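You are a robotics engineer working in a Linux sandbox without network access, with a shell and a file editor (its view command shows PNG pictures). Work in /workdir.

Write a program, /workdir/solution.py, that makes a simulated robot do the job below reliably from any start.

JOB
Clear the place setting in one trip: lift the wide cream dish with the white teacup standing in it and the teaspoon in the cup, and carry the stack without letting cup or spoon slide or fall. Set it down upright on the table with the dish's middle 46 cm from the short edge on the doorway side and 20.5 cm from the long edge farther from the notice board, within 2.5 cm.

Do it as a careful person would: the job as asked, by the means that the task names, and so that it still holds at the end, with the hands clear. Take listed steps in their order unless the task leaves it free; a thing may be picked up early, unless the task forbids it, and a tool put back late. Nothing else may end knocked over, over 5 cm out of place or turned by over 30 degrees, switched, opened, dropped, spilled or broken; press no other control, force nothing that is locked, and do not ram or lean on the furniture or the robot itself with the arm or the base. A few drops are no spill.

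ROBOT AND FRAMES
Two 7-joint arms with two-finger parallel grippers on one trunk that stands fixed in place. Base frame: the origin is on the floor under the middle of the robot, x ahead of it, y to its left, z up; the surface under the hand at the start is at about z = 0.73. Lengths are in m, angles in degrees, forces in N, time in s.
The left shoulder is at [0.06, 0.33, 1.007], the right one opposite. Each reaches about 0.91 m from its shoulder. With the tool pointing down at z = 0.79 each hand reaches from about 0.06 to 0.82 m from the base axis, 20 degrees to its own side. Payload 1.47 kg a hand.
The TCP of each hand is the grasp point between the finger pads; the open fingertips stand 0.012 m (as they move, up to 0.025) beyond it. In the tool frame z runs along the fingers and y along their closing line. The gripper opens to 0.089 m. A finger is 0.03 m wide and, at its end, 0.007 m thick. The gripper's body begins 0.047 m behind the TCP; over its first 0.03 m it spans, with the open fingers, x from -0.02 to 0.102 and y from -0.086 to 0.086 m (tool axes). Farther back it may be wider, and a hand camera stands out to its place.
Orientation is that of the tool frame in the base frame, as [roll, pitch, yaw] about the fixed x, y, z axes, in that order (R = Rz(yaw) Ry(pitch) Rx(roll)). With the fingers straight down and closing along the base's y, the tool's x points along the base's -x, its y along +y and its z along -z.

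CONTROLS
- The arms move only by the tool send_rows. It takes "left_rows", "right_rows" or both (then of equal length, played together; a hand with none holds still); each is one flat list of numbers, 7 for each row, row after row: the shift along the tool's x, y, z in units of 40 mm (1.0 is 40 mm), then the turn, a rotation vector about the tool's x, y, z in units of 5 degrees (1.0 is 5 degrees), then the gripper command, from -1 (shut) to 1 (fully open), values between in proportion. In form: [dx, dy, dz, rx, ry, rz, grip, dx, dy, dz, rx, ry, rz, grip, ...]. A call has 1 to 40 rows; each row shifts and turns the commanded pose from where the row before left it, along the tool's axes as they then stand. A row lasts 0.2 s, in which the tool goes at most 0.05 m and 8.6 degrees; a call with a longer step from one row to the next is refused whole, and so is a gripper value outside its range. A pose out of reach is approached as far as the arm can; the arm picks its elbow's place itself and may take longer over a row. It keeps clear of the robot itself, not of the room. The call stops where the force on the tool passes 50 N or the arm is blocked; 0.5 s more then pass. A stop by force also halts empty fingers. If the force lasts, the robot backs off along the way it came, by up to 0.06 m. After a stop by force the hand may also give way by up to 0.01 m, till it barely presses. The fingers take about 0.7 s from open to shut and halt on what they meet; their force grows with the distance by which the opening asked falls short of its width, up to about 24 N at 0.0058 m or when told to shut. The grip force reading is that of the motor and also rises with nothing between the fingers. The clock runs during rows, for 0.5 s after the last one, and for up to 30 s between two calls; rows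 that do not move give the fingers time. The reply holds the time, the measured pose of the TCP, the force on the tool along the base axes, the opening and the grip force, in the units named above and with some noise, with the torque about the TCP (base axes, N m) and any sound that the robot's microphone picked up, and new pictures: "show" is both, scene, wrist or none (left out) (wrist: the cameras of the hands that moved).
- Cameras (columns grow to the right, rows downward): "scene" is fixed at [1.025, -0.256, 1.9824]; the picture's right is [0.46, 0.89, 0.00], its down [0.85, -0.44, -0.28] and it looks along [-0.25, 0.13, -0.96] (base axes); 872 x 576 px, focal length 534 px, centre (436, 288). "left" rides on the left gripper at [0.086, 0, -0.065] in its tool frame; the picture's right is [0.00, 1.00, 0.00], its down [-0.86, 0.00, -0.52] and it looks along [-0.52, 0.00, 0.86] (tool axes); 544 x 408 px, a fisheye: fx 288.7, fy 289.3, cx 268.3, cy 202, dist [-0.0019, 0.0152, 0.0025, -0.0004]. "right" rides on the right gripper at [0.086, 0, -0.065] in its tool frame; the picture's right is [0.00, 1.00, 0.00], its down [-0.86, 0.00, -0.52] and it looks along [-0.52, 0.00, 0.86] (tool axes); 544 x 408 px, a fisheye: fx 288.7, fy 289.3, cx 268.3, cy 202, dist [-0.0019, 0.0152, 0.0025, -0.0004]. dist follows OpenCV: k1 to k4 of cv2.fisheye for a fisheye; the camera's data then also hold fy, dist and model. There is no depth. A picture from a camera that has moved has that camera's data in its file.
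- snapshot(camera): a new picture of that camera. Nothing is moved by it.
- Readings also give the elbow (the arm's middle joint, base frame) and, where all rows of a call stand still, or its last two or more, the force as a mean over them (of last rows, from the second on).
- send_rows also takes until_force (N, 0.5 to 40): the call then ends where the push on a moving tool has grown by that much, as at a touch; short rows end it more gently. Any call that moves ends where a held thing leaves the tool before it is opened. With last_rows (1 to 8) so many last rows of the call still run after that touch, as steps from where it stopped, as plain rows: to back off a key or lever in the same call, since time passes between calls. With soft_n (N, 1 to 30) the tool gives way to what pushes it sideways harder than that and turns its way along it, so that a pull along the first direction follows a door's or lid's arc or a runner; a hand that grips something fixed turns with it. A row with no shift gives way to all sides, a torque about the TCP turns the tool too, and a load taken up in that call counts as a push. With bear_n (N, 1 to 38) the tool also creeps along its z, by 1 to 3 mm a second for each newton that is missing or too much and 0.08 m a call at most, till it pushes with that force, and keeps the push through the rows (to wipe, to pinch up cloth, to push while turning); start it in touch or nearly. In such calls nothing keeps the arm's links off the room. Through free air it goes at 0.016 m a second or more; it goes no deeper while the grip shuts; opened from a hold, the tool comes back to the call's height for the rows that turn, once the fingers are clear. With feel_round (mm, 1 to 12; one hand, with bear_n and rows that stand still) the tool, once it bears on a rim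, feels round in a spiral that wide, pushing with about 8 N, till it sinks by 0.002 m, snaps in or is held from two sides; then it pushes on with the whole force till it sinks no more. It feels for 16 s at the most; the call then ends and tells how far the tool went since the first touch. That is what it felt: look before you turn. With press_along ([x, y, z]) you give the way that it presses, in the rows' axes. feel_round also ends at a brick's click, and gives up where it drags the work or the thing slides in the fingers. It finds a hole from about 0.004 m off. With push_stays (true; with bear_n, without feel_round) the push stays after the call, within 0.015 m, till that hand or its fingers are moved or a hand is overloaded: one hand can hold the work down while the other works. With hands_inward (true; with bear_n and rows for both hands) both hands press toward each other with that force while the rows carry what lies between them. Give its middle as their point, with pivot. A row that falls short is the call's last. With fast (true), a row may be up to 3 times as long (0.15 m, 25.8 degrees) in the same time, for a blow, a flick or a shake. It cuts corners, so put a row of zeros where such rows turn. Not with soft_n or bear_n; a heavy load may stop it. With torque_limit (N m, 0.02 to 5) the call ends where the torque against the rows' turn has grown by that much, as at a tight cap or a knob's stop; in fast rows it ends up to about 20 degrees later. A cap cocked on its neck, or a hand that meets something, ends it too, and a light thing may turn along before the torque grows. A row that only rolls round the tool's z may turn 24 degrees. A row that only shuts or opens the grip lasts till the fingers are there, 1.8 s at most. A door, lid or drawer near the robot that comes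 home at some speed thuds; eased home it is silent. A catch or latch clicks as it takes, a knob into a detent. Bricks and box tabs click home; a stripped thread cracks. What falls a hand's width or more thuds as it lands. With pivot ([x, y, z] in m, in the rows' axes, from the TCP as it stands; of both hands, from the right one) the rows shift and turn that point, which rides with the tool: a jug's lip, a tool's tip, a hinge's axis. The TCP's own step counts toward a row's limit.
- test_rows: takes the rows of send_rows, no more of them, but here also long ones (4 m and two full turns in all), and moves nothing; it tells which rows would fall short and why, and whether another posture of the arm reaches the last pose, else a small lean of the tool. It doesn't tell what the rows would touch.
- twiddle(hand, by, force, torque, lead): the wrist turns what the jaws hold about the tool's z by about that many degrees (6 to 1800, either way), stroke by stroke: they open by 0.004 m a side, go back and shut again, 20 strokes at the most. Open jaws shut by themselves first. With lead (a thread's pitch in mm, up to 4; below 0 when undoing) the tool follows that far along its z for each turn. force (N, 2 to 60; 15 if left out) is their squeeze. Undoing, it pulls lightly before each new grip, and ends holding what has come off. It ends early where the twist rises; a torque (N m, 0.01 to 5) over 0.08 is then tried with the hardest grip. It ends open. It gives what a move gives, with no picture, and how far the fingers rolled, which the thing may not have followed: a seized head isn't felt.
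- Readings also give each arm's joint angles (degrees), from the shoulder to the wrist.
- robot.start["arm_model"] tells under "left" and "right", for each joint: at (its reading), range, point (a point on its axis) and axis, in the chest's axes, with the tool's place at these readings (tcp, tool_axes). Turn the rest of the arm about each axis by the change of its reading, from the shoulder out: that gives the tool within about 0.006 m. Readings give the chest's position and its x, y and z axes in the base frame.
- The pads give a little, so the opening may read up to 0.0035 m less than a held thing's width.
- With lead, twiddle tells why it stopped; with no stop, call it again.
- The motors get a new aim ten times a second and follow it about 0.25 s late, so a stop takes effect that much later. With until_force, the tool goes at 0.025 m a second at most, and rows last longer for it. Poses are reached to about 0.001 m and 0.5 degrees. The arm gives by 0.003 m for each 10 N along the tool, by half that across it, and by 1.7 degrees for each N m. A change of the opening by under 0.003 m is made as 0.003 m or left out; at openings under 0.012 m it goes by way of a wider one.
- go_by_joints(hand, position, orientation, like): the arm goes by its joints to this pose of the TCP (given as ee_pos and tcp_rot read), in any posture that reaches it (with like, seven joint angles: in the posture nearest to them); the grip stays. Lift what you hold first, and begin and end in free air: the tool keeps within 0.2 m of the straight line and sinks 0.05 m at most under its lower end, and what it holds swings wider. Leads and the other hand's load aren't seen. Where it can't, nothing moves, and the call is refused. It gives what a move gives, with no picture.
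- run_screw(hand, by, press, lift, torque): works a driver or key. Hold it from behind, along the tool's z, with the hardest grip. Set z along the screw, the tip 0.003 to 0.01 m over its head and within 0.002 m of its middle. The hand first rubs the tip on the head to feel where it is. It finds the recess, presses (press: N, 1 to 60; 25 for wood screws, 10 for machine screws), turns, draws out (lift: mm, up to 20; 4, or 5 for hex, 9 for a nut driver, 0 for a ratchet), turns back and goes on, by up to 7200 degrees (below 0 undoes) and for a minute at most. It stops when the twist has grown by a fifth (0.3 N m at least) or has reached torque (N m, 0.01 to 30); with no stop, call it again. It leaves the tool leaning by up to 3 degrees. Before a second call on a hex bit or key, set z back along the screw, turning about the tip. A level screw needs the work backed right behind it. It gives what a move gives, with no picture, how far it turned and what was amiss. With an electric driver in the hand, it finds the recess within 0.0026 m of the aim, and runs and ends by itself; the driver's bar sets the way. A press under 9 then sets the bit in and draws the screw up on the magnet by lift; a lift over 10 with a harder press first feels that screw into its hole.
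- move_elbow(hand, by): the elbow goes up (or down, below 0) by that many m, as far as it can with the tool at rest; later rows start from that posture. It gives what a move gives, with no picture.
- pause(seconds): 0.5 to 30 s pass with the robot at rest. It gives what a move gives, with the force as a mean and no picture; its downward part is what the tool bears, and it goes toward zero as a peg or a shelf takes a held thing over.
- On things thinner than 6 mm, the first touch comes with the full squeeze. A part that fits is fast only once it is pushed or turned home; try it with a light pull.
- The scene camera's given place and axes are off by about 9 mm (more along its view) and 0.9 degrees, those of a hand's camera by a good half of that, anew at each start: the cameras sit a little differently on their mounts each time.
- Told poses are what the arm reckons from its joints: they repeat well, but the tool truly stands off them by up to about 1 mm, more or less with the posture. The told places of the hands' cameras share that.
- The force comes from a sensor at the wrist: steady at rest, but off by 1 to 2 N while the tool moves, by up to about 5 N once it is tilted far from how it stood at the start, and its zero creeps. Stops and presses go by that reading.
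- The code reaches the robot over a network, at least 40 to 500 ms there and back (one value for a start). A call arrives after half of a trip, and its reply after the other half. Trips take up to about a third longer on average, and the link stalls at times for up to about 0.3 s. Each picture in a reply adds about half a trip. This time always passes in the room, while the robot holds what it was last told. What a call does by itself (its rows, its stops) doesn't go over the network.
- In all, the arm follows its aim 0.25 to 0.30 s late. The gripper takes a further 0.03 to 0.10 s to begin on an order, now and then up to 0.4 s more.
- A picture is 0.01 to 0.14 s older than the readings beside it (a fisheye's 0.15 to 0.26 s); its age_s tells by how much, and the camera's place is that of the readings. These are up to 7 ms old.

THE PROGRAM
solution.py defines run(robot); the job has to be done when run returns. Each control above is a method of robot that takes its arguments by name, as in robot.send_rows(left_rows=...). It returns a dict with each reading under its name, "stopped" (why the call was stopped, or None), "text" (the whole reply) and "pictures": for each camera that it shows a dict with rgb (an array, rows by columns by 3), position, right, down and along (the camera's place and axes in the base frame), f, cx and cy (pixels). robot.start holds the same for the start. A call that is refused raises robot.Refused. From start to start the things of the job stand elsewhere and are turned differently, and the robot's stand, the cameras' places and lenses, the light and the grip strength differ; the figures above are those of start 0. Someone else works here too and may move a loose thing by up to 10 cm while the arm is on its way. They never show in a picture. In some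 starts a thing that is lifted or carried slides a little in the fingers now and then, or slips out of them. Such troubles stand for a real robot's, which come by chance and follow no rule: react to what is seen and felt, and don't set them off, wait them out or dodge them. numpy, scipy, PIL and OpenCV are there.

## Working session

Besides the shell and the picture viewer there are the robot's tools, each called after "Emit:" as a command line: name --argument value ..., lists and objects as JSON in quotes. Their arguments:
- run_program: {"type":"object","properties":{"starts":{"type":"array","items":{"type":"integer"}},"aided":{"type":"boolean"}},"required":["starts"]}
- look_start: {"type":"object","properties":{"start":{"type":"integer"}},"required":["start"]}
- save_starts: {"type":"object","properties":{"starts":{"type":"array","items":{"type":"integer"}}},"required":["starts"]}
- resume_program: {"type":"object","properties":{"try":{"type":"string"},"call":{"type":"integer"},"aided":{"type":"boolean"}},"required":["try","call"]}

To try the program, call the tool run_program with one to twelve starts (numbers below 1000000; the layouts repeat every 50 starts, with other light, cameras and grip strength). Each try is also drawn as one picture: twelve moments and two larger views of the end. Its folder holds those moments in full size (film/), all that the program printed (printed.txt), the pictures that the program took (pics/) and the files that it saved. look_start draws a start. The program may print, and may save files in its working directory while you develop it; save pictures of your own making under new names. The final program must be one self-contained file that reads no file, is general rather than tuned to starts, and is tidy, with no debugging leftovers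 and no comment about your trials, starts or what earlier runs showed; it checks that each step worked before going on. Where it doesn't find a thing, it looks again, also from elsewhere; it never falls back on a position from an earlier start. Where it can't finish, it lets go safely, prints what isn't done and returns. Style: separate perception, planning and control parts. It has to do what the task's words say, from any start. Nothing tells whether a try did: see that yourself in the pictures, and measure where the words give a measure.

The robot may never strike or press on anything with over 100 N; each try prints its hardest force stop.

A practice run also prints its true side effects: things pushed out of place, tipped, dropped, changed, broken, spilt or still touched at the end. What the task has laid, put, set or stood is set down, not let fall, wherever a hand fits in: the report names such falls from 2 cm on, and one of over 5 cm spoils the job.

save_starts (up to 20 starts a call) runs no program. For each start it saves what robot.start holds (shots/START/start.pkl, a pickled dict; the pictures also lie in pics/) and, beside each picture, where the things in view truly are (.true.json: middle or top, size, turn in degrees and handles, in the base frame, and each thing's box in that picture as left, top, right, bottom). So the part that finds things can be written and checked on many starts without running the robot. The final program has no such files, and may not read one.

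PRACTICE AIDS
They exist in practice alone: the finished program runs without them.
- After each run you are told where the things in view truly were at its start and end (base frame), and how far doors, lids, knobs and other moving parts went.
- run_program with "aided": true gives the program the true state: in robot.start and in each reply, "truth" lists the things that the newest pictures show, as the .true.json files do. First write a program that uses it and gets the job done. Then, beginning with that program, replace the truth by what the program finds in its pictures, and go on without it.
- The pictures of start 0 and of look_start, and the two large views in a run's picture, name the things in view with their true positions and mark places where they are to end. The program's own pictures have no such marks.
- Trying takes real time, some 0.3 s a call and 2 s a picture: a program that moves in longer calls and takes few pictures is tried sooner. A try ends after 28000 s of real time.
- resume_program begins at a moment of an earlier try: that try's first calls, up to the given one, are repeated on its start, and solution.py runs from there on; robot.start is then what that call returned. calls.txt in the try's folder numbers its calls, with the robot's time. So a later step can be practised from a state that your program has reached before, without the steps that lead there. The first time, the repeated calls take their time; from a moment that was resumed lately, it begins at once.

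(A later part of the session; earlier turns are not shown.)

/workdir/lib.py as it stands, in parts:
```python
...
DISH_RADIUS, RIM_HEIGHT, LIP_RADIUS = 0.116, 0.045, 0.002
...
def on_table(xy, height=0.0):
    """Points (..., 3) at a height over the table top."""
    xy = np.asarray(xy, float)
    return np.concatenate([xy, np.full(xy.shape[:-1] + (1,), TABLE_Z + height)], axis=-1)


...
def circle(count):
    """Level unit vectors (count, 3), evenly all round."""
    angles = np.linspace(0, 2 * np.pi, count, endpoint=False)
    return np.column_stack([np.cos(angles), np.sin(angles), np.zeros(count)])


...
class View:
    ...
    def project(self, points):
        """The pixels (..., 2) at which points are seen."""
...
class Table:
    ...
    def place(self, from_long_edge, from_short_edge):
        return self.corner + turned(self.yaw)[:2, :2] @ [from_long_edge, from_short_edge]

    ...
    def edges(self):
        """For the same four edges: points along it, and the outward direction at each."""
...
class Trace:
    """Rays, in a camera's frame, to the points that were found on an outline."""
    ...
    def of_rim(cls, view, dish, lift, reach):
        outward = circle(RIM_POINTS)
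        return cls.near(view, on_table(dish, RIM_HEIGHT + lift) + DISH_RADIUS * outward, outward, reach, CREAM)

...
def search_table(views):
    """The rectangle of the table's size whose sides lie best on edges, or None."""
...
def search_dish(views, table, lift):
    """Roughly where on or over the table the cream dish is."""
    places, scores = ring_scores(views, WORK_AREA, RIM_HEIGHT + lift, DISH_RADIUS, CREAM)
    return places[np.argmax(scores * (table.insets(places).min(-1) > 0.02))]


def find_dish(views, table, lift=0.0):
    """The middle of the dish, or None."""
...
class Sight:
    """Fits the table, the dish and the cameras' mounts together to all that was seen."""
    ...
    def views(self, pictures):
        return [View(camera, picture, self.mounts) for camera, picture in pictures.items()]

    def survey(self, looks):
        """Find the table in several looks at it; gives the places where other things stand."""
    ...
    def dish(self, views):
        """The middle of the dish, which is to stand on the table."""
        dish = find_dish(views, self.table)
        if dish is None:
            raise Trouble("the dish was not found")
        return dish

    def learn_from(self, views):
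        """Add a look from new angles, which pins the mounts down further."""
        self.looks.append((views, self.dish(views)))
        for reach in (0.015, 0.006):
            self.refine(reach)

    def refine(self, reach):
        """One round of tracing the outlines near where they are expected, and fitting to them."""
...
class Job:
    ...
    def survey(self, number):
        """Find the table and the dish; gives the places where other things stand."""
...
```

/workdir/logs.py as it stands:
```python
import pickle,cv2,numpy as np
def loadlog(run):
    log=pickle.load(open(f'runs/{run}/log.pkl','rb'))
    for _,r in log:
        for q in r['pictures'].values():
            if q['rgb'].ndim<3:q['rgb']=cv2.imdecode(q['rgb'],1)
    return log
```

Emit:
run_program --starts '[100,101,102,103,105,107,109,110,115,116,118,119]'

```text
start 100: the program ran to its end; ended at 94 s after 36 calls; force stops 0; side effects: none; picture: runs/024_start100/film.png
truly, at the start (base frame, m): pasta bowl middle [0.612, 0.18, 0.752], turned -90.0 degrees; canteen table top top [0.655, 0.0, 0.73], turned -90.0 degrees; teaspoon middle [0.574, 0.18, 0.795], turned 0.0 degrees; teacup middle [0.612, 0.168, 0.767], turned -90.0 degrees; mug middle [0.5, -0.42, 0.777], turned 82.0 degrees
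truly, at the end (base frame, m): pasta bowl middle [0.486, -0.14, 0.752], turned -99.0 degrees; canteen table top top [0.655, 0.0, 0.73], turned -90.0 degrees; teaspoon middle [0.455, -0.135, 0.791], turned -9.0 degrees; teacup middle [0.484, -0.152, 0.767], turned -99.0 degrees; mug middle [0.5, -0.42, 0.777], turned 82.0 degrees; tea towel middle [0.78, -0.199, 0.731], its own corners [[0.601, -0.386, 0.731], [0.901, -0.421, 0.731], [0.951, -0.021, 0.731], [0.652, 0.013, 0.731]], 100% lying open
Done: the dish stands 0.3 cm from its place, with cup and spoon.

start 101: the program ran to its end; ended at 96 s after 35 calls; force stops 0; side effects: none; picture: runs/024_start101/film.png
truly, at the start (base frame, m): pasta bowl middle [0.526, 0.23, 0.752], turned -90.0 degrees; canteen table top top [0.755, 0.05, 0.73], turned -90.0 degrees; teaspoon middle [0.489, 0.23, 0.795], turned 0.0 degrees; teacup middle [0.526, 0.218, 0.767], turned -90.0 degrees; mug middle [0.6, -0.37, 0.777], turned 82.0 degrees
truly, at the end (base frame, m): pasta bowl middle [0.584, -0.089, 0.752], turned -99.0 degrees; canteen table top top [0.755, 0.05, 0.73], turned -90.0 degrees; teaspoon middle [0.553, -0.085, 0.791], turned -9.0 degrees; mug middle [0.6, -0.37, 0.777], turned 82.0 degrees; teacup middle [0.582, -0.101, 0.767], turned -99.0 degrees; tea towel middle [0.88, -0.149, 0.731], its own corners [[0.701, -0.336, 0.731], [1.001, -0.371, 0.731], [1.051, 0.029, 0.731], [0.752, 0.063, 0.731]], 100% lying open
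Done: the dish stands 0.1 cm from its place, with cup and spoon.

start 102: the program ran to its end; ended at 84 s after 36 calls; force stops 0; side effects: none; picture: runs/024_start102/film.png
truly, at the start (base frame, m): pasta bowl middle [0.494, 0.13, 0.752], turned -90.0 degrees; canteen table top top [0.655, -0.05, 0.73], turned -90.0 degrees; teaspoon middle [0.456, 0.13, 0.795], turned 0.0 degrees; teacup middle [0.494, 0.118, 0.767], turned -90.0 degrees; mug middle [0.5, -0.47, 0.777], turned 82.0 degrees
truly, at the end (base frame, m): pasta bowl middle [0.482, -0.187, 0.752], turned -98.0 degrees; canteen table top top [0.655, -0.05, 0.73], turned -90.0 degrees; teaspoon middle [0.446, -0.182, 0.794], turned -8.0 degrees; mug middle [0.5, -0.47, 0.777], turned 82.0 degrees; teacup middle [0.481, -0.199, 0.767], turned -98.0 degrees; tea towel middle [0.78, -0.249, 0.731], its own corners [[0.601, -0.436, 0.731], [0.901, -0.471, 0.731], [0.951, -0.071, 0.731], [0.652, -0.037, 0.731]], 100% lying open
Done: the dish stands 0.3 cm from its place, with cup and spoon.

start 103: the program ran to its end; ended at 84 s after 36 calls; force stops 0; side effects: none; picture: runs/024_start103/film.png
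truly, at the start (base frame, m): pasta bowl middle [0.681, 0.18, 0.752], turned -90.0 degrees; canteen table top top [0.755, 0.0, 0.73], turned -90.0 degrees; teaspoon middle [0.643, 0.18, 0.795], turned 0.0 degrees; teacup middle [0.681, 0.168, 0.767], turned -90.0 degrees; mug middle [0.6, -0.42, 0.777], turned 82.0 degrees
truly, at the end (base frame, m): pasta bowl middle [0.585, -0.139, 0.752], turned -106.0 degrees; canteen table top top [0.755, 0.0, 0.73], turned -90.0 degrees; teaspoon middle [0.555, -0.131, 0.791], turned -16.0 degrees; teacup middle [0.582, -0.15, 0.767], turned -106.0 degrees; mug middle [0.6, -0.42, 0.777], turned 82.0 degrees; tea towel middle [0.88, -0.199, 0.731], its own corners [[0.701, -0.386, 0.731], [1.001, -0.421, 0.731], [1.051, -0.021, 0.731], [0.752, 0.013, 0.731]], 100% lying open
Done: the dish stands 0.1 cm from its place, with cup and spoon.

start 105: the program ran to its end; ended at 92 s after 36 calls; force stops 0; side effects: none; picture: runs/024_start105/film.png
truly, at the start (base frame, m): pasta bowl middle [0.641, 0.23, 0.752], turned -90.0 degrees; canteen table top top [0.705, 0.05, 0.73], turned -90.0 degrees; teaspoon middle [0.604, 0.23, 0.795], turned 0.0 degrees; teacup middle [0.641, 0.218, 0.767], turned -90.0 degrees; mug middle [0.55, -0.37, 0.777], turned 82.0 degrees
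truly, at the end (base frame, m): pasta bowl middle [0.536, -0.088, 0.752], turned -67.0 degrees; canteen table top top [0.705, 0.05, 0.73], turned -90.0 degrees; teaspoon middle [0.502, -0.103, 0.794], turned 24.0 degrees; teacup middle [0.54, -0.099, 0.767], turned -67.0 degrees; mug middle [0.55, -0.37, 0.777], turned 82.0 degrees; tea towel middle [0.83, -0.149, 0.731], its own corners [[0.651, -0.336, 0.731], [0.951, -0.371, 0.731], [1.001, 0.029, 0.731], [0.702, 0.063, 0.731]], 100% lying open
Done: the dish stands 0.1 cm from its place, with cup and spoon.

start 107: the program ran to its end; ended at 89 s after 35 calls; force stops 0; side effects: none; picture: runs/024_start107/film.png
truly, at the start (base frame, m): pasta bowl middle [0.6, 0.18, 0.752], turned -90.0 degrees; canteen table top top [0.655, 0.0, 0.73], turned -90.0 degrees; teaspoon middle [0.562, 0.18, 0.795], turned 0.0 degrees; teacup middle [0.6, 0.168, 0.767], turned -90.0 degrees; mug middle [0.5, -0.42, 0.777], turned 82.0 degrees
truly, at the end (base frame, m): pasta bowl middle [0.486, -0.14, 0.752], turned -99.0 degrees; canteen table top top [0.655, 0.0, 0.73], turned -90.0 degrees; teaspoon middle [0.449, -0.134, 0.794], turned -8.0 degrees; mug middle [0.5, -0.42, 0.777], turned 82.0 degrees; teacup middle [0.484, -0.152, 0.767], turned -99.0 degrees; tea towel middle [0.78, -0.199, 0.731], its own corners [[0.601, -0.386, 0.731], [0.901, -0.42, 0.731], [0.951, -0.021, 0.731], [0.652, 0.014, 0.731]], 100% lying open
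Done: the dish stands 0.2 cm from its place, with cup and spoon.

start 109: the program ran to its end; ended at 290 s after 90 calls; force stops 0; side effects: none; picture: runs/024_start109/film.png
truly, at the start (base frame, m): pasta bowl middle [0.531, 0.13, 0.752], turned -90.0 degrees; canteen table top top [0.705, -0.05, 0.73], turned -90.0 degrees; teaspoon middle [0.493, 0.13, 0.795], turned 0.0 degrees; teacup middle [0.531, 0.118, 0.767], turned -90.0 degrees; mug middle [0.55, -0.47, 0.777], turned 82.0 degrees
truly, at the end (base frame, m): pasta bowl middle [0.531, 0.13, 0.752], turned -90.0 degrees; canteen table top top [0.705, -0.05, 0.73], turned -90.0 degrees; teaspoon middle [0.493, 0.13, 0.795], turned 0.0 degrees; teacup middle [0.531, 0.118, 0.767], turned -90.0 degrees; mug middle [0.881, 0.412, 0.777], turned -90.0 degrees
Attempt 1: the dish no longer stands where it did.
Attempt 2: the dish no longer stands where it did.
Attempt 3: the dish no longer stands where it did.
Attempt 4: the dish no longer stands where it did.
Attempt 5: the dish no longer stands where it did.
Not done: the dish is not seen in its place.

start 110: the program ran to its end; ended at 81 s after 35 calls; force stops 0; side effects: none; picture: runs/024_start110/film.png
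truly, at the start (base frame, m): pasta bowl middle [0.55, 0.217, 0.752], turned -90.0 degrees; canteen table top top [0.655, 0.0, 0.73], turned -90.0 degrees; teaspoon middle [0.512, 0.217, 0.795], turned 0.0 degrees; teacup middle [0.55, 0.205, 0.767], turned -90.0 degrees
truly, at the end (base frame, m): pasta bowl middle [0.486, -0.138, 0.752], turned -98.0 degrees; canteen table top top [0.655, 0.0, 0.73], turned -90.0 degrees; teaspoon middle [0.455, -0.133, 0.791], turned -8.0 degrees; teacup middle [0.484, -0.15, 0.767], turned -98.0 degrees; mug middle [0.5, -0.42, 0.777], turned 82.0 degrees; tea towel middle [0.78, -0.199, 0.731], its own corners [[0.601, -0.386, 0.731], [0.901, -0.42, 0.731], [0.951, -0.021, 0.731], [0.652, 0.014, 0.731]], 100% lying open
Done: the dish stands 0.1 cm from its place, with cup and spoon.

start 115: the program ran to its end; ended at 84 s after 36 calls; force stops 0; side effects: none; picture: runs/024_start115/film.png
truly, at the start (base frame, m): pasta bowl middle [0.443, 0.13, 0.752], turned -90.0 degrees; canteen table top top [0.705, -0.05, 0.73], turned -90.0 degrees; teaspoon middle [0.405, 0.13, 0.795], turned 0.0 degrees; teacup middle [0.443, 0.118, 0.767], turned -90.0 degrees; mug middle [0.55, -0.47, 0.777], turned 82.0 degrees
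truly, at the end (base frame, m): pasta bowl middle [0.536, -0.19, 0.752], turned -106.0 degrees; canteen table top top [0.705, -0.05, 0.73], turned -90.0 degrees; teaspoon middle [0.5, -0.179, 0.794], turned -16.0 degrees; teacup middle [0.532, -0.201, 0.767], turned -106.0 degrees; mug middle [0.55, -0.47, 0.777], turned 82.0 degrees; tea towel middle [0.83, -0.249, 0.731], its own corners [[0.651, -0.436, 0.731], [0.951, -0.471, 0.731], [1.001, -0.071, 0.731], [0.702, -0.037, 0.731]], 100% lying open
Done: the dish stands 0.3 cm from its place, with cup and spoon.

start 116: the program ran to its end; ended at 82 s after 35 calls; force stops 0; side effects: none; picture: runs/024_start116/film.png
truly, at the start (base frame, m): pasta bowl middle [0.491, 0.18, 0.752], turned -90.0 degrees; canteen table top top [0.655, 0.0, 0.73], turned -90.0 degrees; teaspoon middle [0.453, 0.18, 0.795], turned 0.0 degrees; teacup middle [0.491, 0.168, 0.767], turned -90.0 degrees; mug middle [0.5, -0.42, 0.777], turned 82.0 degrees
truly, at the end (base frame, m): pasta bowl middle [0.485, -0.139, 0.752], turned -98.0 degrees; canteen table top top [0.655, 0.0, 0.73], turned -90.0 degrees; teaspoon middle [0.448, -0.134, 0.794], turned -7.0 degrees; teacup middle [0.483, -0.151, 0.767], turned -98.0 degrees; mug middle [0.5, -0.42, 0.777], turned 82.0 degrees; tea towel middle [0.78, -0.199, 0.731], its own corners [[0.601, -0.386, 0.731], [0.901, -0.421, 0.731], [0.951, -0.021, 0.731], [0.652, 0.013, 0.731]], 100% lying open
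Done: the dish stands 0.1 cm from its place, with cup and spoon.

start 118: the program ran to its end; ended at 85 s after 35 calls; force stops 0; side effects: none; picture: runs/024_start118/film.png
truly, at the start (base frame, m): pasta bowl middle [0.505, 0.13, 0.752], turned -90.0 degrees; canteen table top top [0.705, -0.05, 0.73], turned -90.0 degrees; teaspoon middle [0.467, 0.13, 0.795], turned 0.0 degrees; teacup middle [0.505, 0.118, 0.767], turned -90.0 degrees; mug middle [0.55, -0.47, 0.777], turned 82.0 degrees
truly, at the end (base frame, m): pasta bowl middle [0.534, -0.188, 0.752], turned -98.0 degrees; canteen table top top [0.705, -0.05, 0.73], turned -90.0 degrees; teaspoon middle [0.503, -0.184, 0.791], turned -7.0 degrees; teacup middle [0.532, -0.2, 0.767], turned -98.0 degrees; mug middle [0.55, -0.47, 0.777], turned 82.0 degrees; tea towel middle [0.83, -0.249, 0.731], its own corners [[0.651, -0.436, 0.731], [0.951, -0.471, 0.731], [1.001, -0.071, 0.731], [0.702, -0.037, 0.731]], 100% lying open
Done: the dish stands 0.1 cm from its place, with cup and spoon.

start 119: the program ran to its end; ended at 99 s after 35 calls; force stops 0; side effects: none; picture: runs/024_start119/film.png
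truly, at the start (base frame, m): pasta bowl middle [0.55, 0.241, 0.752], turned -90.0 degrees; canteen table top top [0.655, 0.0, 0.73], turned -90.0 degrees; teaspoon middle [0.513, 0.241, 0.795], turned 0.0 degrees; teacup middle [0.55, 0.229, 0.767], turned -90.0 degrees; mug middle [0.5, -0.42, 0.777], turned 82.0 degrees; tea towel middle [0.78, -0.199, 0.731], its own corners [[0.601, -0.386, 0.731], [0.901, -0.421, 0.731], [0.951, -0.021, 0.731], [0.652, 0.013, 0.731]], 100% lying open
truly, at the end (base frame, m): pasta bowl middle [0.484, -0.139, 0.752], turned -98.0 degrees; canteen table top top [0.655, 0.0, 0.73], turned -90.0 degrees; teaspoon middle [0.448, -0.133, 0.794], turned -8.0 degrees; teacup middle [0.483, -0.15, 0.767], turned -98.0 degrees; mug middle [0.5, -0.42, 0.777], turned 82.0 degrees; tea towel middle [0.78, -0.199, 0.731], its own corners [[0.601, -0.386, 0.731], [0.901, -0.421, 0.731], [0.951, -0.021, 0.731], [0.652, 0.013, 0.731]], 100% lying open
Done: the dish stands 0.1 cm from its place, with cup and spoon.
```

```bash
cd /workdir && cut -c1-170 runs/024_start109/trace.txt | head -40 && cat > p11.py <<'E'
import sys,numpy as np,cv2
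from lib import *
from logs import loadlog
np.set_printoptions(precision=4,suppress=True,linewidth=200)
log=loadlog(sys.argv[1]); S=Sight(); looks=[]
for i,(t,r) in enumerate(log[1:],1):
    vs=S.views(r['pictures'])
    if t.startswith('survey'):
        looks.append(vs)
        if len(looks)==3:
            S.survey(looks); print(i,'survey',S.dish(vs),S.table.place(.205,.46),[d for _,d in S.looks]); looks=[]; first=True
    else:
        if first: S.learn_from(vs); first=False
        d=find_dish(vs,S.table)
        print(i,t,'rough',search_dish(vs,S.table,0),'fine',d,[len(Trace.of_rim(v,d,0,0.008).rays) for v in vs] if d is not None else None)
    if i>14: break
E
python3 p11.py 024_start109
```

```text
survey/swing                   t1.4 | l [0.4508, 0.1604, 1.0802] F[-0.1, -0.1, 0.1] w88.8 | r [0.4048, -0.2253, 1.0371] F[0.2, -0.1, 0.1] w88.8  
survey/swing                   t3.6 | l [0.4501, 0.1599, 1.0799] F[0.2, -0.6, 0.3] w88.8 | r [0.4494, -0.1608, 1.0801] F[-0.1, 0.0, 0.1] w88.8  
survey/look/look               t5.7 | l [0.4502, 0.1599, 1.0799] F[0.3, -0.5, 0.0] w88.8 | r [0.4502, -0.1599, 1.0799] F[-0.1, 0.1, 0.2] w88.8  
survey/swing                   t8.8 | l [0.5999, 0.42, 1.1191] F[0.3, 0.0, 0.8] w88.8 | r [0.4502, -0.1601, 1.08] F[0.0, 0.0, 0.0] w88.8  
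survey/swing                   t10.9 | l [0.6, 0.4192, 1.1198] F[0.2, 0.0, 0.1] w88.8 | r [0.5297, -0.501, 1.1202] F[0.1, 0.0, -0.2] w88.8  
survey/look/look               t12.1 | l [0.5997, 0.4199, 1.1197] F[0.1, -0.5, 0.2] w88.8 | r [0.5298, -0.4998, 1.1202] F[0.0, -0.1, 0.0] w88.8  
survey/swing                   t15.1 | l [0.3799, 0.2493, 1.1195] F[0.3, -0.1, 0.7] w88.8 | r [0.5299, -0.5001, 1.1199] F[-0.1, 0.0, 0.0] w88.8  
survey/swing                   t17.2 | l [0.3801, 0.2495, 1.1199] F[0.3, -0.1, 0.2] w88.8 | r [0.3801, -0.3595, 1.1203] F[0.2, 0.2, -0.1] w88.8  
survey/look/look               t18.5 | l [0.3801, 0.2495, 1.1199] F[0.2, 0.2, 0.6] w88.8 | r [0.3805, -0.3597, 1.1203] F[0.0, 0.1, -0.1] w88.8  
hover/swing                    t26.7 | l [0.5917, 0.2781, 0.9771] F[1.1, -0.3, 0.2] w88.8 | r [0.3805, -0.3596, 1.1204] F[0.0, 0.1, 0.0] w88.8  
hover/swing                    t33.2 | l [0.5915, 0.2779, 0.9767] F[0.7, -0.4, -0.5] w88.8 | r [0.4774, -0.0196, 0.9768] F[0.8, -0.9, 0.5] w88.8  
approach/look/look             t35.3 | l [0.5915, 0.2779, 0.9768] F[0.9, -0.2, -0.2] w32.8 | r [0.4774, -0.0197, 0.9771] F[0.8, -1.0, 0.6] w33.1  
approach/move/glide            t38.9 | l [0.5884, 0.277, 0.8765] F[0.9, -0.5, 0.2] w32.8 | r [0.4741, -0.0213, 0.8762] F[0.7, -1.2, 0.7] w33.1  
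approach/look/look             t40.1 | l [0.5886, 0.2773, 0.8768] F[0.9, -0.7, -0.1] w32.8 | r [0.4739, -0.021, 0.8765] F[0.8, -1.1, 0.7] w33.1  
approach/move/glide            t45.1 | l [0.5879, 0.2774, 0.8065] F[0.7, 0.3, -0.2] w32.8 | r [0.4741, -0.0205, 0.807] F[0.8, -1.0, 0.7] w33.1  
approach/look/look             t46.5 | l [0.5879, 0.2774, 0.8067] F[0.9, 0.0, -0.2] w32.8 | r [0.474, -0.0204, 0.807] F[0.8, -1.1, 0.8] w33.1  
let_go/move/glide              t49.8 | l [0.5885, 0.2782, 0.9789] F[0.7, -0.5, -0.5] w32.8 | r [0.4735, -0.0212, 0.9794] F[0.8, -1.1, 0.5] w33.1  
survey/swing                   t53.3 | l [0.4801, 0.1803, 1.1199] F[0.3, 0.0, 0.1] w32.8 | r [0.4734, -0.021, 0.9793] F[0.8, -1.2, 0.6] w33.1  
survey/swing                   t60.1 | l [0.4799, 0.1802, 1.1199] F[0.3, 0.0, 0.2] w32.8 | r [0.4801, -0.1402, 1.1207] F[0.0, 0.2, 0.2] w33.1  
survey/look/look               t61.4 | l [0.48, 0.1803, 1.1198] F[0.3, 0.2, 0.2] w32.8 | r [0.48, -0.14, 1.1205] F[0.1, 0.1, -0.1] w33.1  
survey/swing                   t68.8 | l [0.6298, 0.4402, 1.1603] F[0.4, 0.8, -0.1] w32.8 | r [0.48, -0.1401, 1.1205] F[0.2, -0.1, -0.2] w33.1  
survey/swing                   t71.2 | l [0.6299, 0.4396, 1.16] F[0.5, 0.1, 0.0] w32.8 | r [0.5604, -0.4803, 1.1597] F[0.6, 0.1, -0.2] w33.1  
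survey/look/look               t72.5 | l [0.6298, 0.4397, 1.1599] F[0.5, 0.0, 0.2] w32.8 | r [0.5603, -0.4799, 1.16] F[0.3, 0.1, -0.4] w33.1  
survey/swing                   t80.0 | l [0.4097, 0.2698, 1.1606] F[0.4, -0.2, 1.1] w32.8 | r [0.5603, -0.4798, 1.1599] F[0.3, 0.1, -0.1] w33.1  
survey/swing                   t82.2 | l [0.4099, 0.2697, 1.1603] F[0.1, -0.1, 0.2] w32.8 | r [0.4103, -0.3402, 1.1598] F[0.3, -0.3, 0.0] w33.1  
survey/look/look               t83.4 | l [0.4099, 0.2697, 1.1604] F[0.1, -0.1, 0.2] w32.8 | r [0.4104, -0.3402, 1.16] F[0.1, 0.1, 0.1] w33.1  
hover/swing                    t91.6 | l [0.592, 0.2785, 0.9768] F[0.9, -0.7, -0.6] w32.8 | r [0.4102, -0.3398, 1.1601] F[0.2, 0.1, -0.1] w33.1  
hover/swing                    t98.3 | l [0.5917, 0.2779, 0.977] F[0.9, -0.3, -0.2] w32.8 | r [0.4776, -0.0203, 0.9768] F[0.9, -1.1, 0.5] w33.1  
approach/look/look             t100.0 | l [0.5918, 0.2779, 0.9769] F[0.6, -0.3, -0.2] w32.8 | r [0.4776, -0.0203, 0.9769] F[1.0, -1.1, 0.5] w33.1  
approach/move/glide            t103.6 | l [0.5887, 0.2777, 0.876] F[1.3, -0.2, -0.4] w32.8 | r [0.4734, -0.0208, 0.876] F[1.0, -1.2, 0.5] w33.1  
approach/look/look             t104.9 | l [0.5886, 0.2776, 0.8761] F[1.2, -0.4, 0.0] w32.8 | r [0.4732, -0.0206, 0.8764] F[0.8, -1.2, 0.6] w33.1  
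approach/move/glide            t109.8 | l [0.5892, 0.2774, 0.8061] F[1.0, -0.1, -0.1] w32.8 | r [0.4737, -0.0204, 0.8068] F[0.8, -1.3, 0.6] w33.1  
approach/look/look             t111.1 | l [0.5892, 0.2774, 0.8063] F[0.9, -0.2, 0.1] w32.8 | r [0.4737, -0.0204, 0.8069] F[0.8, -1.4, 0.6] w33.1  
let_go/move/glide              t114.4 | l [0.5884, 0.2772, 0.979] F[1.5, -0.2, -0.6] w32.8 | r [0.4733, -0.0208, 0.9796] F[0.8, -1.1, 0.6] w33.1  
survey/swing                   t117.7 | l [0.42, 0.1402, 1.1505] F[0.2, -0.3, 0.3] w32.8 | r [0.4733, -0.0208, 0.9791] F[1.0, -1.3, 0.4] w33.1  
survey/swing                   t124.3 | l [0.4203, 0.1403, 1.1504] F[0.3, 0.4, -0.1] w32.8 | r [0.4201, -0.1805, 1.1499] F[0.4, -0.1, -0.1] w33.1  
survey/look/look               t125.6 | l [0.4203, 0.1403, 1.1504] F[0.4, 0.4, 0.1] w32.8 | r [0.42, -0.1805, 1.1499] F[0.3, 0.0, -0.1] w33.1  
survey/swing                   t128.8 | l [0.5703, 0.3996, 1.1895] F[0.3, 0.3, 0.3] w32.8 | r [0.4199, -0.1803, 1.15] F[0.2, -0.1, -0.2] w33.1  
survey/swing                   t131.0 | l [0.5702, 0.3996, 1.1899] F[0.2, 0.1, 0.4] w32.8 | r [0.4996, -0.5203, 1.1897] F[0.3, 0.1, -0.2] w33.1  
survey/look/look               t132.4 | l [0.57, 0.3999, 1.1899] F[0.2, 0.0, 0.6] w32.8 | r [0.4997, -0.5201, 1.1898] F[0.3, 0.0, -0.1] w33.1  
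3 survey [0.5344 0.1289] [ 0.5384 -0.1918] [array([0.5341, 0.1297]), array([0.4686, 0.1294]), array([0.5344, 0.129 ])]
4 approach/look/look rough [0.5302 0.1295] fine [0.5311 0.1286] [9, 72, 72]
5 approach/look/look rough [0.5302 0.1295] fine [0.531  0.1288] [8, 69, 65]
6 approach/look/look rough [0.4673 0.1295] fine [0.4676 0.1302] [72, 2, 1]
9 survey [0.5343 0.1286] [ 0.539  -0.1918] [array([0.5344, 0.1293]), array([0.4517, 0.1293]), array([0.5343, 0.1286])]
10 approach/look/look rough [0.5302 0.1295] fine [0.5312 0.1284] [4, 72, 72]
11 approach/look/look rough [0.5302 0.1295] fine [0.5311 0.1286] [6, 69, 65]
12 approach/look/look rough [0.4528 0.1295] fine [0.4536 0.1304] [72, 1, 1]
15 survey [0.5349 0.1286] [ 0.5393 -0.1918] [array([0.535 , 0.1292]), array([0.4403, 0.1296]), array([0.5349, 0.1287])]
```

```bash
cd /workdir && cat > p12.py <<'E'
import sys,numpy as np,cv2
from lib import *
from logs import loadlog
np.set_printoptions(precision=4,suppress=True,linewidth=200)
log=loadlog(sys.argv[1]); S=Sight()
looks=[S.views(r['pictures']) for t,r in log[1:4]]
print({k:v for k,v in log[1][1]['pictures']['scene'].items() if k!='rgb'})
def draw(name):
    rows=[]
    for (vs,dish),(t,r) in zip(S.looks,log[1:4]):
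        ims=[]
        for v in vs:
            im=np.ascontiguousarray(r['pictures'][v.camera]['rgb'][...,::-1])
            for pts,o in S.table.edges():
                for p in v.project(pts): cv2.circle(im,tuple(np.clip(p,-9,2000).astype(int).tolist()),1,(0,0,255),-1)
            for p in v.project(on_table(dish,RIM_HEIGHT)+DISH_RADIUS*circle(40)): cv2.circle(im,tuple(np.clip(p,-9,2000).astype(int).tolist()),1,(255,0,0),-1)
            ims.append(cv2.resize(im,None,fx=408/im.shape[0],fy=408/im.shape[0],interpolation=cv2.INTER_AREA))
        rows.append(np.hstack(ims))
    cv2.imwrite(name,np.vstack(rows))
S.table=search_table([v for l in looks for v in l]); S.looks=[(vs,search_dish(vs,S.table,0)) for vs in looks]
print(S.table,[d for _,d in S.looks]); 
for vs in looks: print([search_dish([v],S.table,0) for v in vs])
draw('dbg0.png')
for reach in (0.035,0.015,0.006):
    S.refine(reach); print(reach,S.table,[d for _,d in S.looks]); print(S.mounts)
draw('dbg1.png')
E
python3 p12.py 024_start109
```

```text
{'position': array([1.0694, 0.4051, 2.3112]), 'right': array([-0.7446,  0.6675,  0.    ]), 'down': array([ 0.6053,  0.6752, -0.4214]), 'along': array([-0.2813, -0.3138, -0.9069]), 'f': 791.3, 'cx': 436.0, 'cy': 288.0, 'age_s': 0.104}
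Table(corner=array([ 0.328, -0.666]), yaw=np.float64(0.0), size=array([0.75, 1.2 ])) [array([0.5302, 0.1247]), array([0.477 , 0.1198]), array([0.5253, 0.1247])]
[array([0.477 , 0.1198]), array([0.535 , 0.1198]), array([0.5302, 0.1295])]
[array([0.477 , 0.1198]), array([ 0.7477, -0.6438]), array([0.5302, 0.1295])]
[array([0.477 , 0.1198]), array([0.5302, 0.1102]), array([0.5253, 0.1295])]
0.035 Table(corner=array([ 0.3344, -0.6524]), yaw=np.float64(0.0006353708189686739), size=array([0.7464, 1.1996])) [array([0.5336, 0.1297]), array([0.4685, 0.1271]), array([0.5333, 0.1289])]
{'scene': array([ 0.0025, -0.0077,  0.0099,  0.0064, -0.0042,  0.0113]), 'left': array([ 0.0013,  0.0032,  0.0003,  0.0056, -0.0022, -0.0023]), 'right': array([ 0.0027,  0.0017, -0.0074, -0.0016, -0.0089, -0.0028])}
0.015 Table(corner=array([ 0.3335, -0.6518]), yaw=np.float64(0.0002849033272408581), size=array([0.7468, 1.2001])) [array([0.534 , 0.1299]), array([0.4681, 0.1289]), array([0.5343, 0.1293])]
{'scene': array([ 0.0055, -0.006 ,  0.0103,  0.0055, -0.0035,  0.0085]), 'left': array([ 0.0017,  0.0039, -0.0007,  0.0044, -0.0018, -0.0019]), 'right': array([ 0.0021,  0.0015, -0.008 , -0.0022, -0.0093, -0.0048])}
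0.006 Table(corner=array([ 0.3336, -0.6519]), yaw=np.float64(0.0003058430742667508), size=array([0.7477, 1.2001])) [array([0.5341, 0.1297]), array([0.4686, 0.1294]), array([0.5344, 0.129 ])]
{'scene': array([ 0.0055, -0.0024,  0.0114,  0.0034, -0.0039,  0.0064]), 'left': array([ 0.0013,  0.0039, -0.0009,  0.0049, -0.0022, -0.0021]), 'right': array([ 0.0019,  0.001 , -0.0078, -0.0013, -0.0094, -0.0053])}
```

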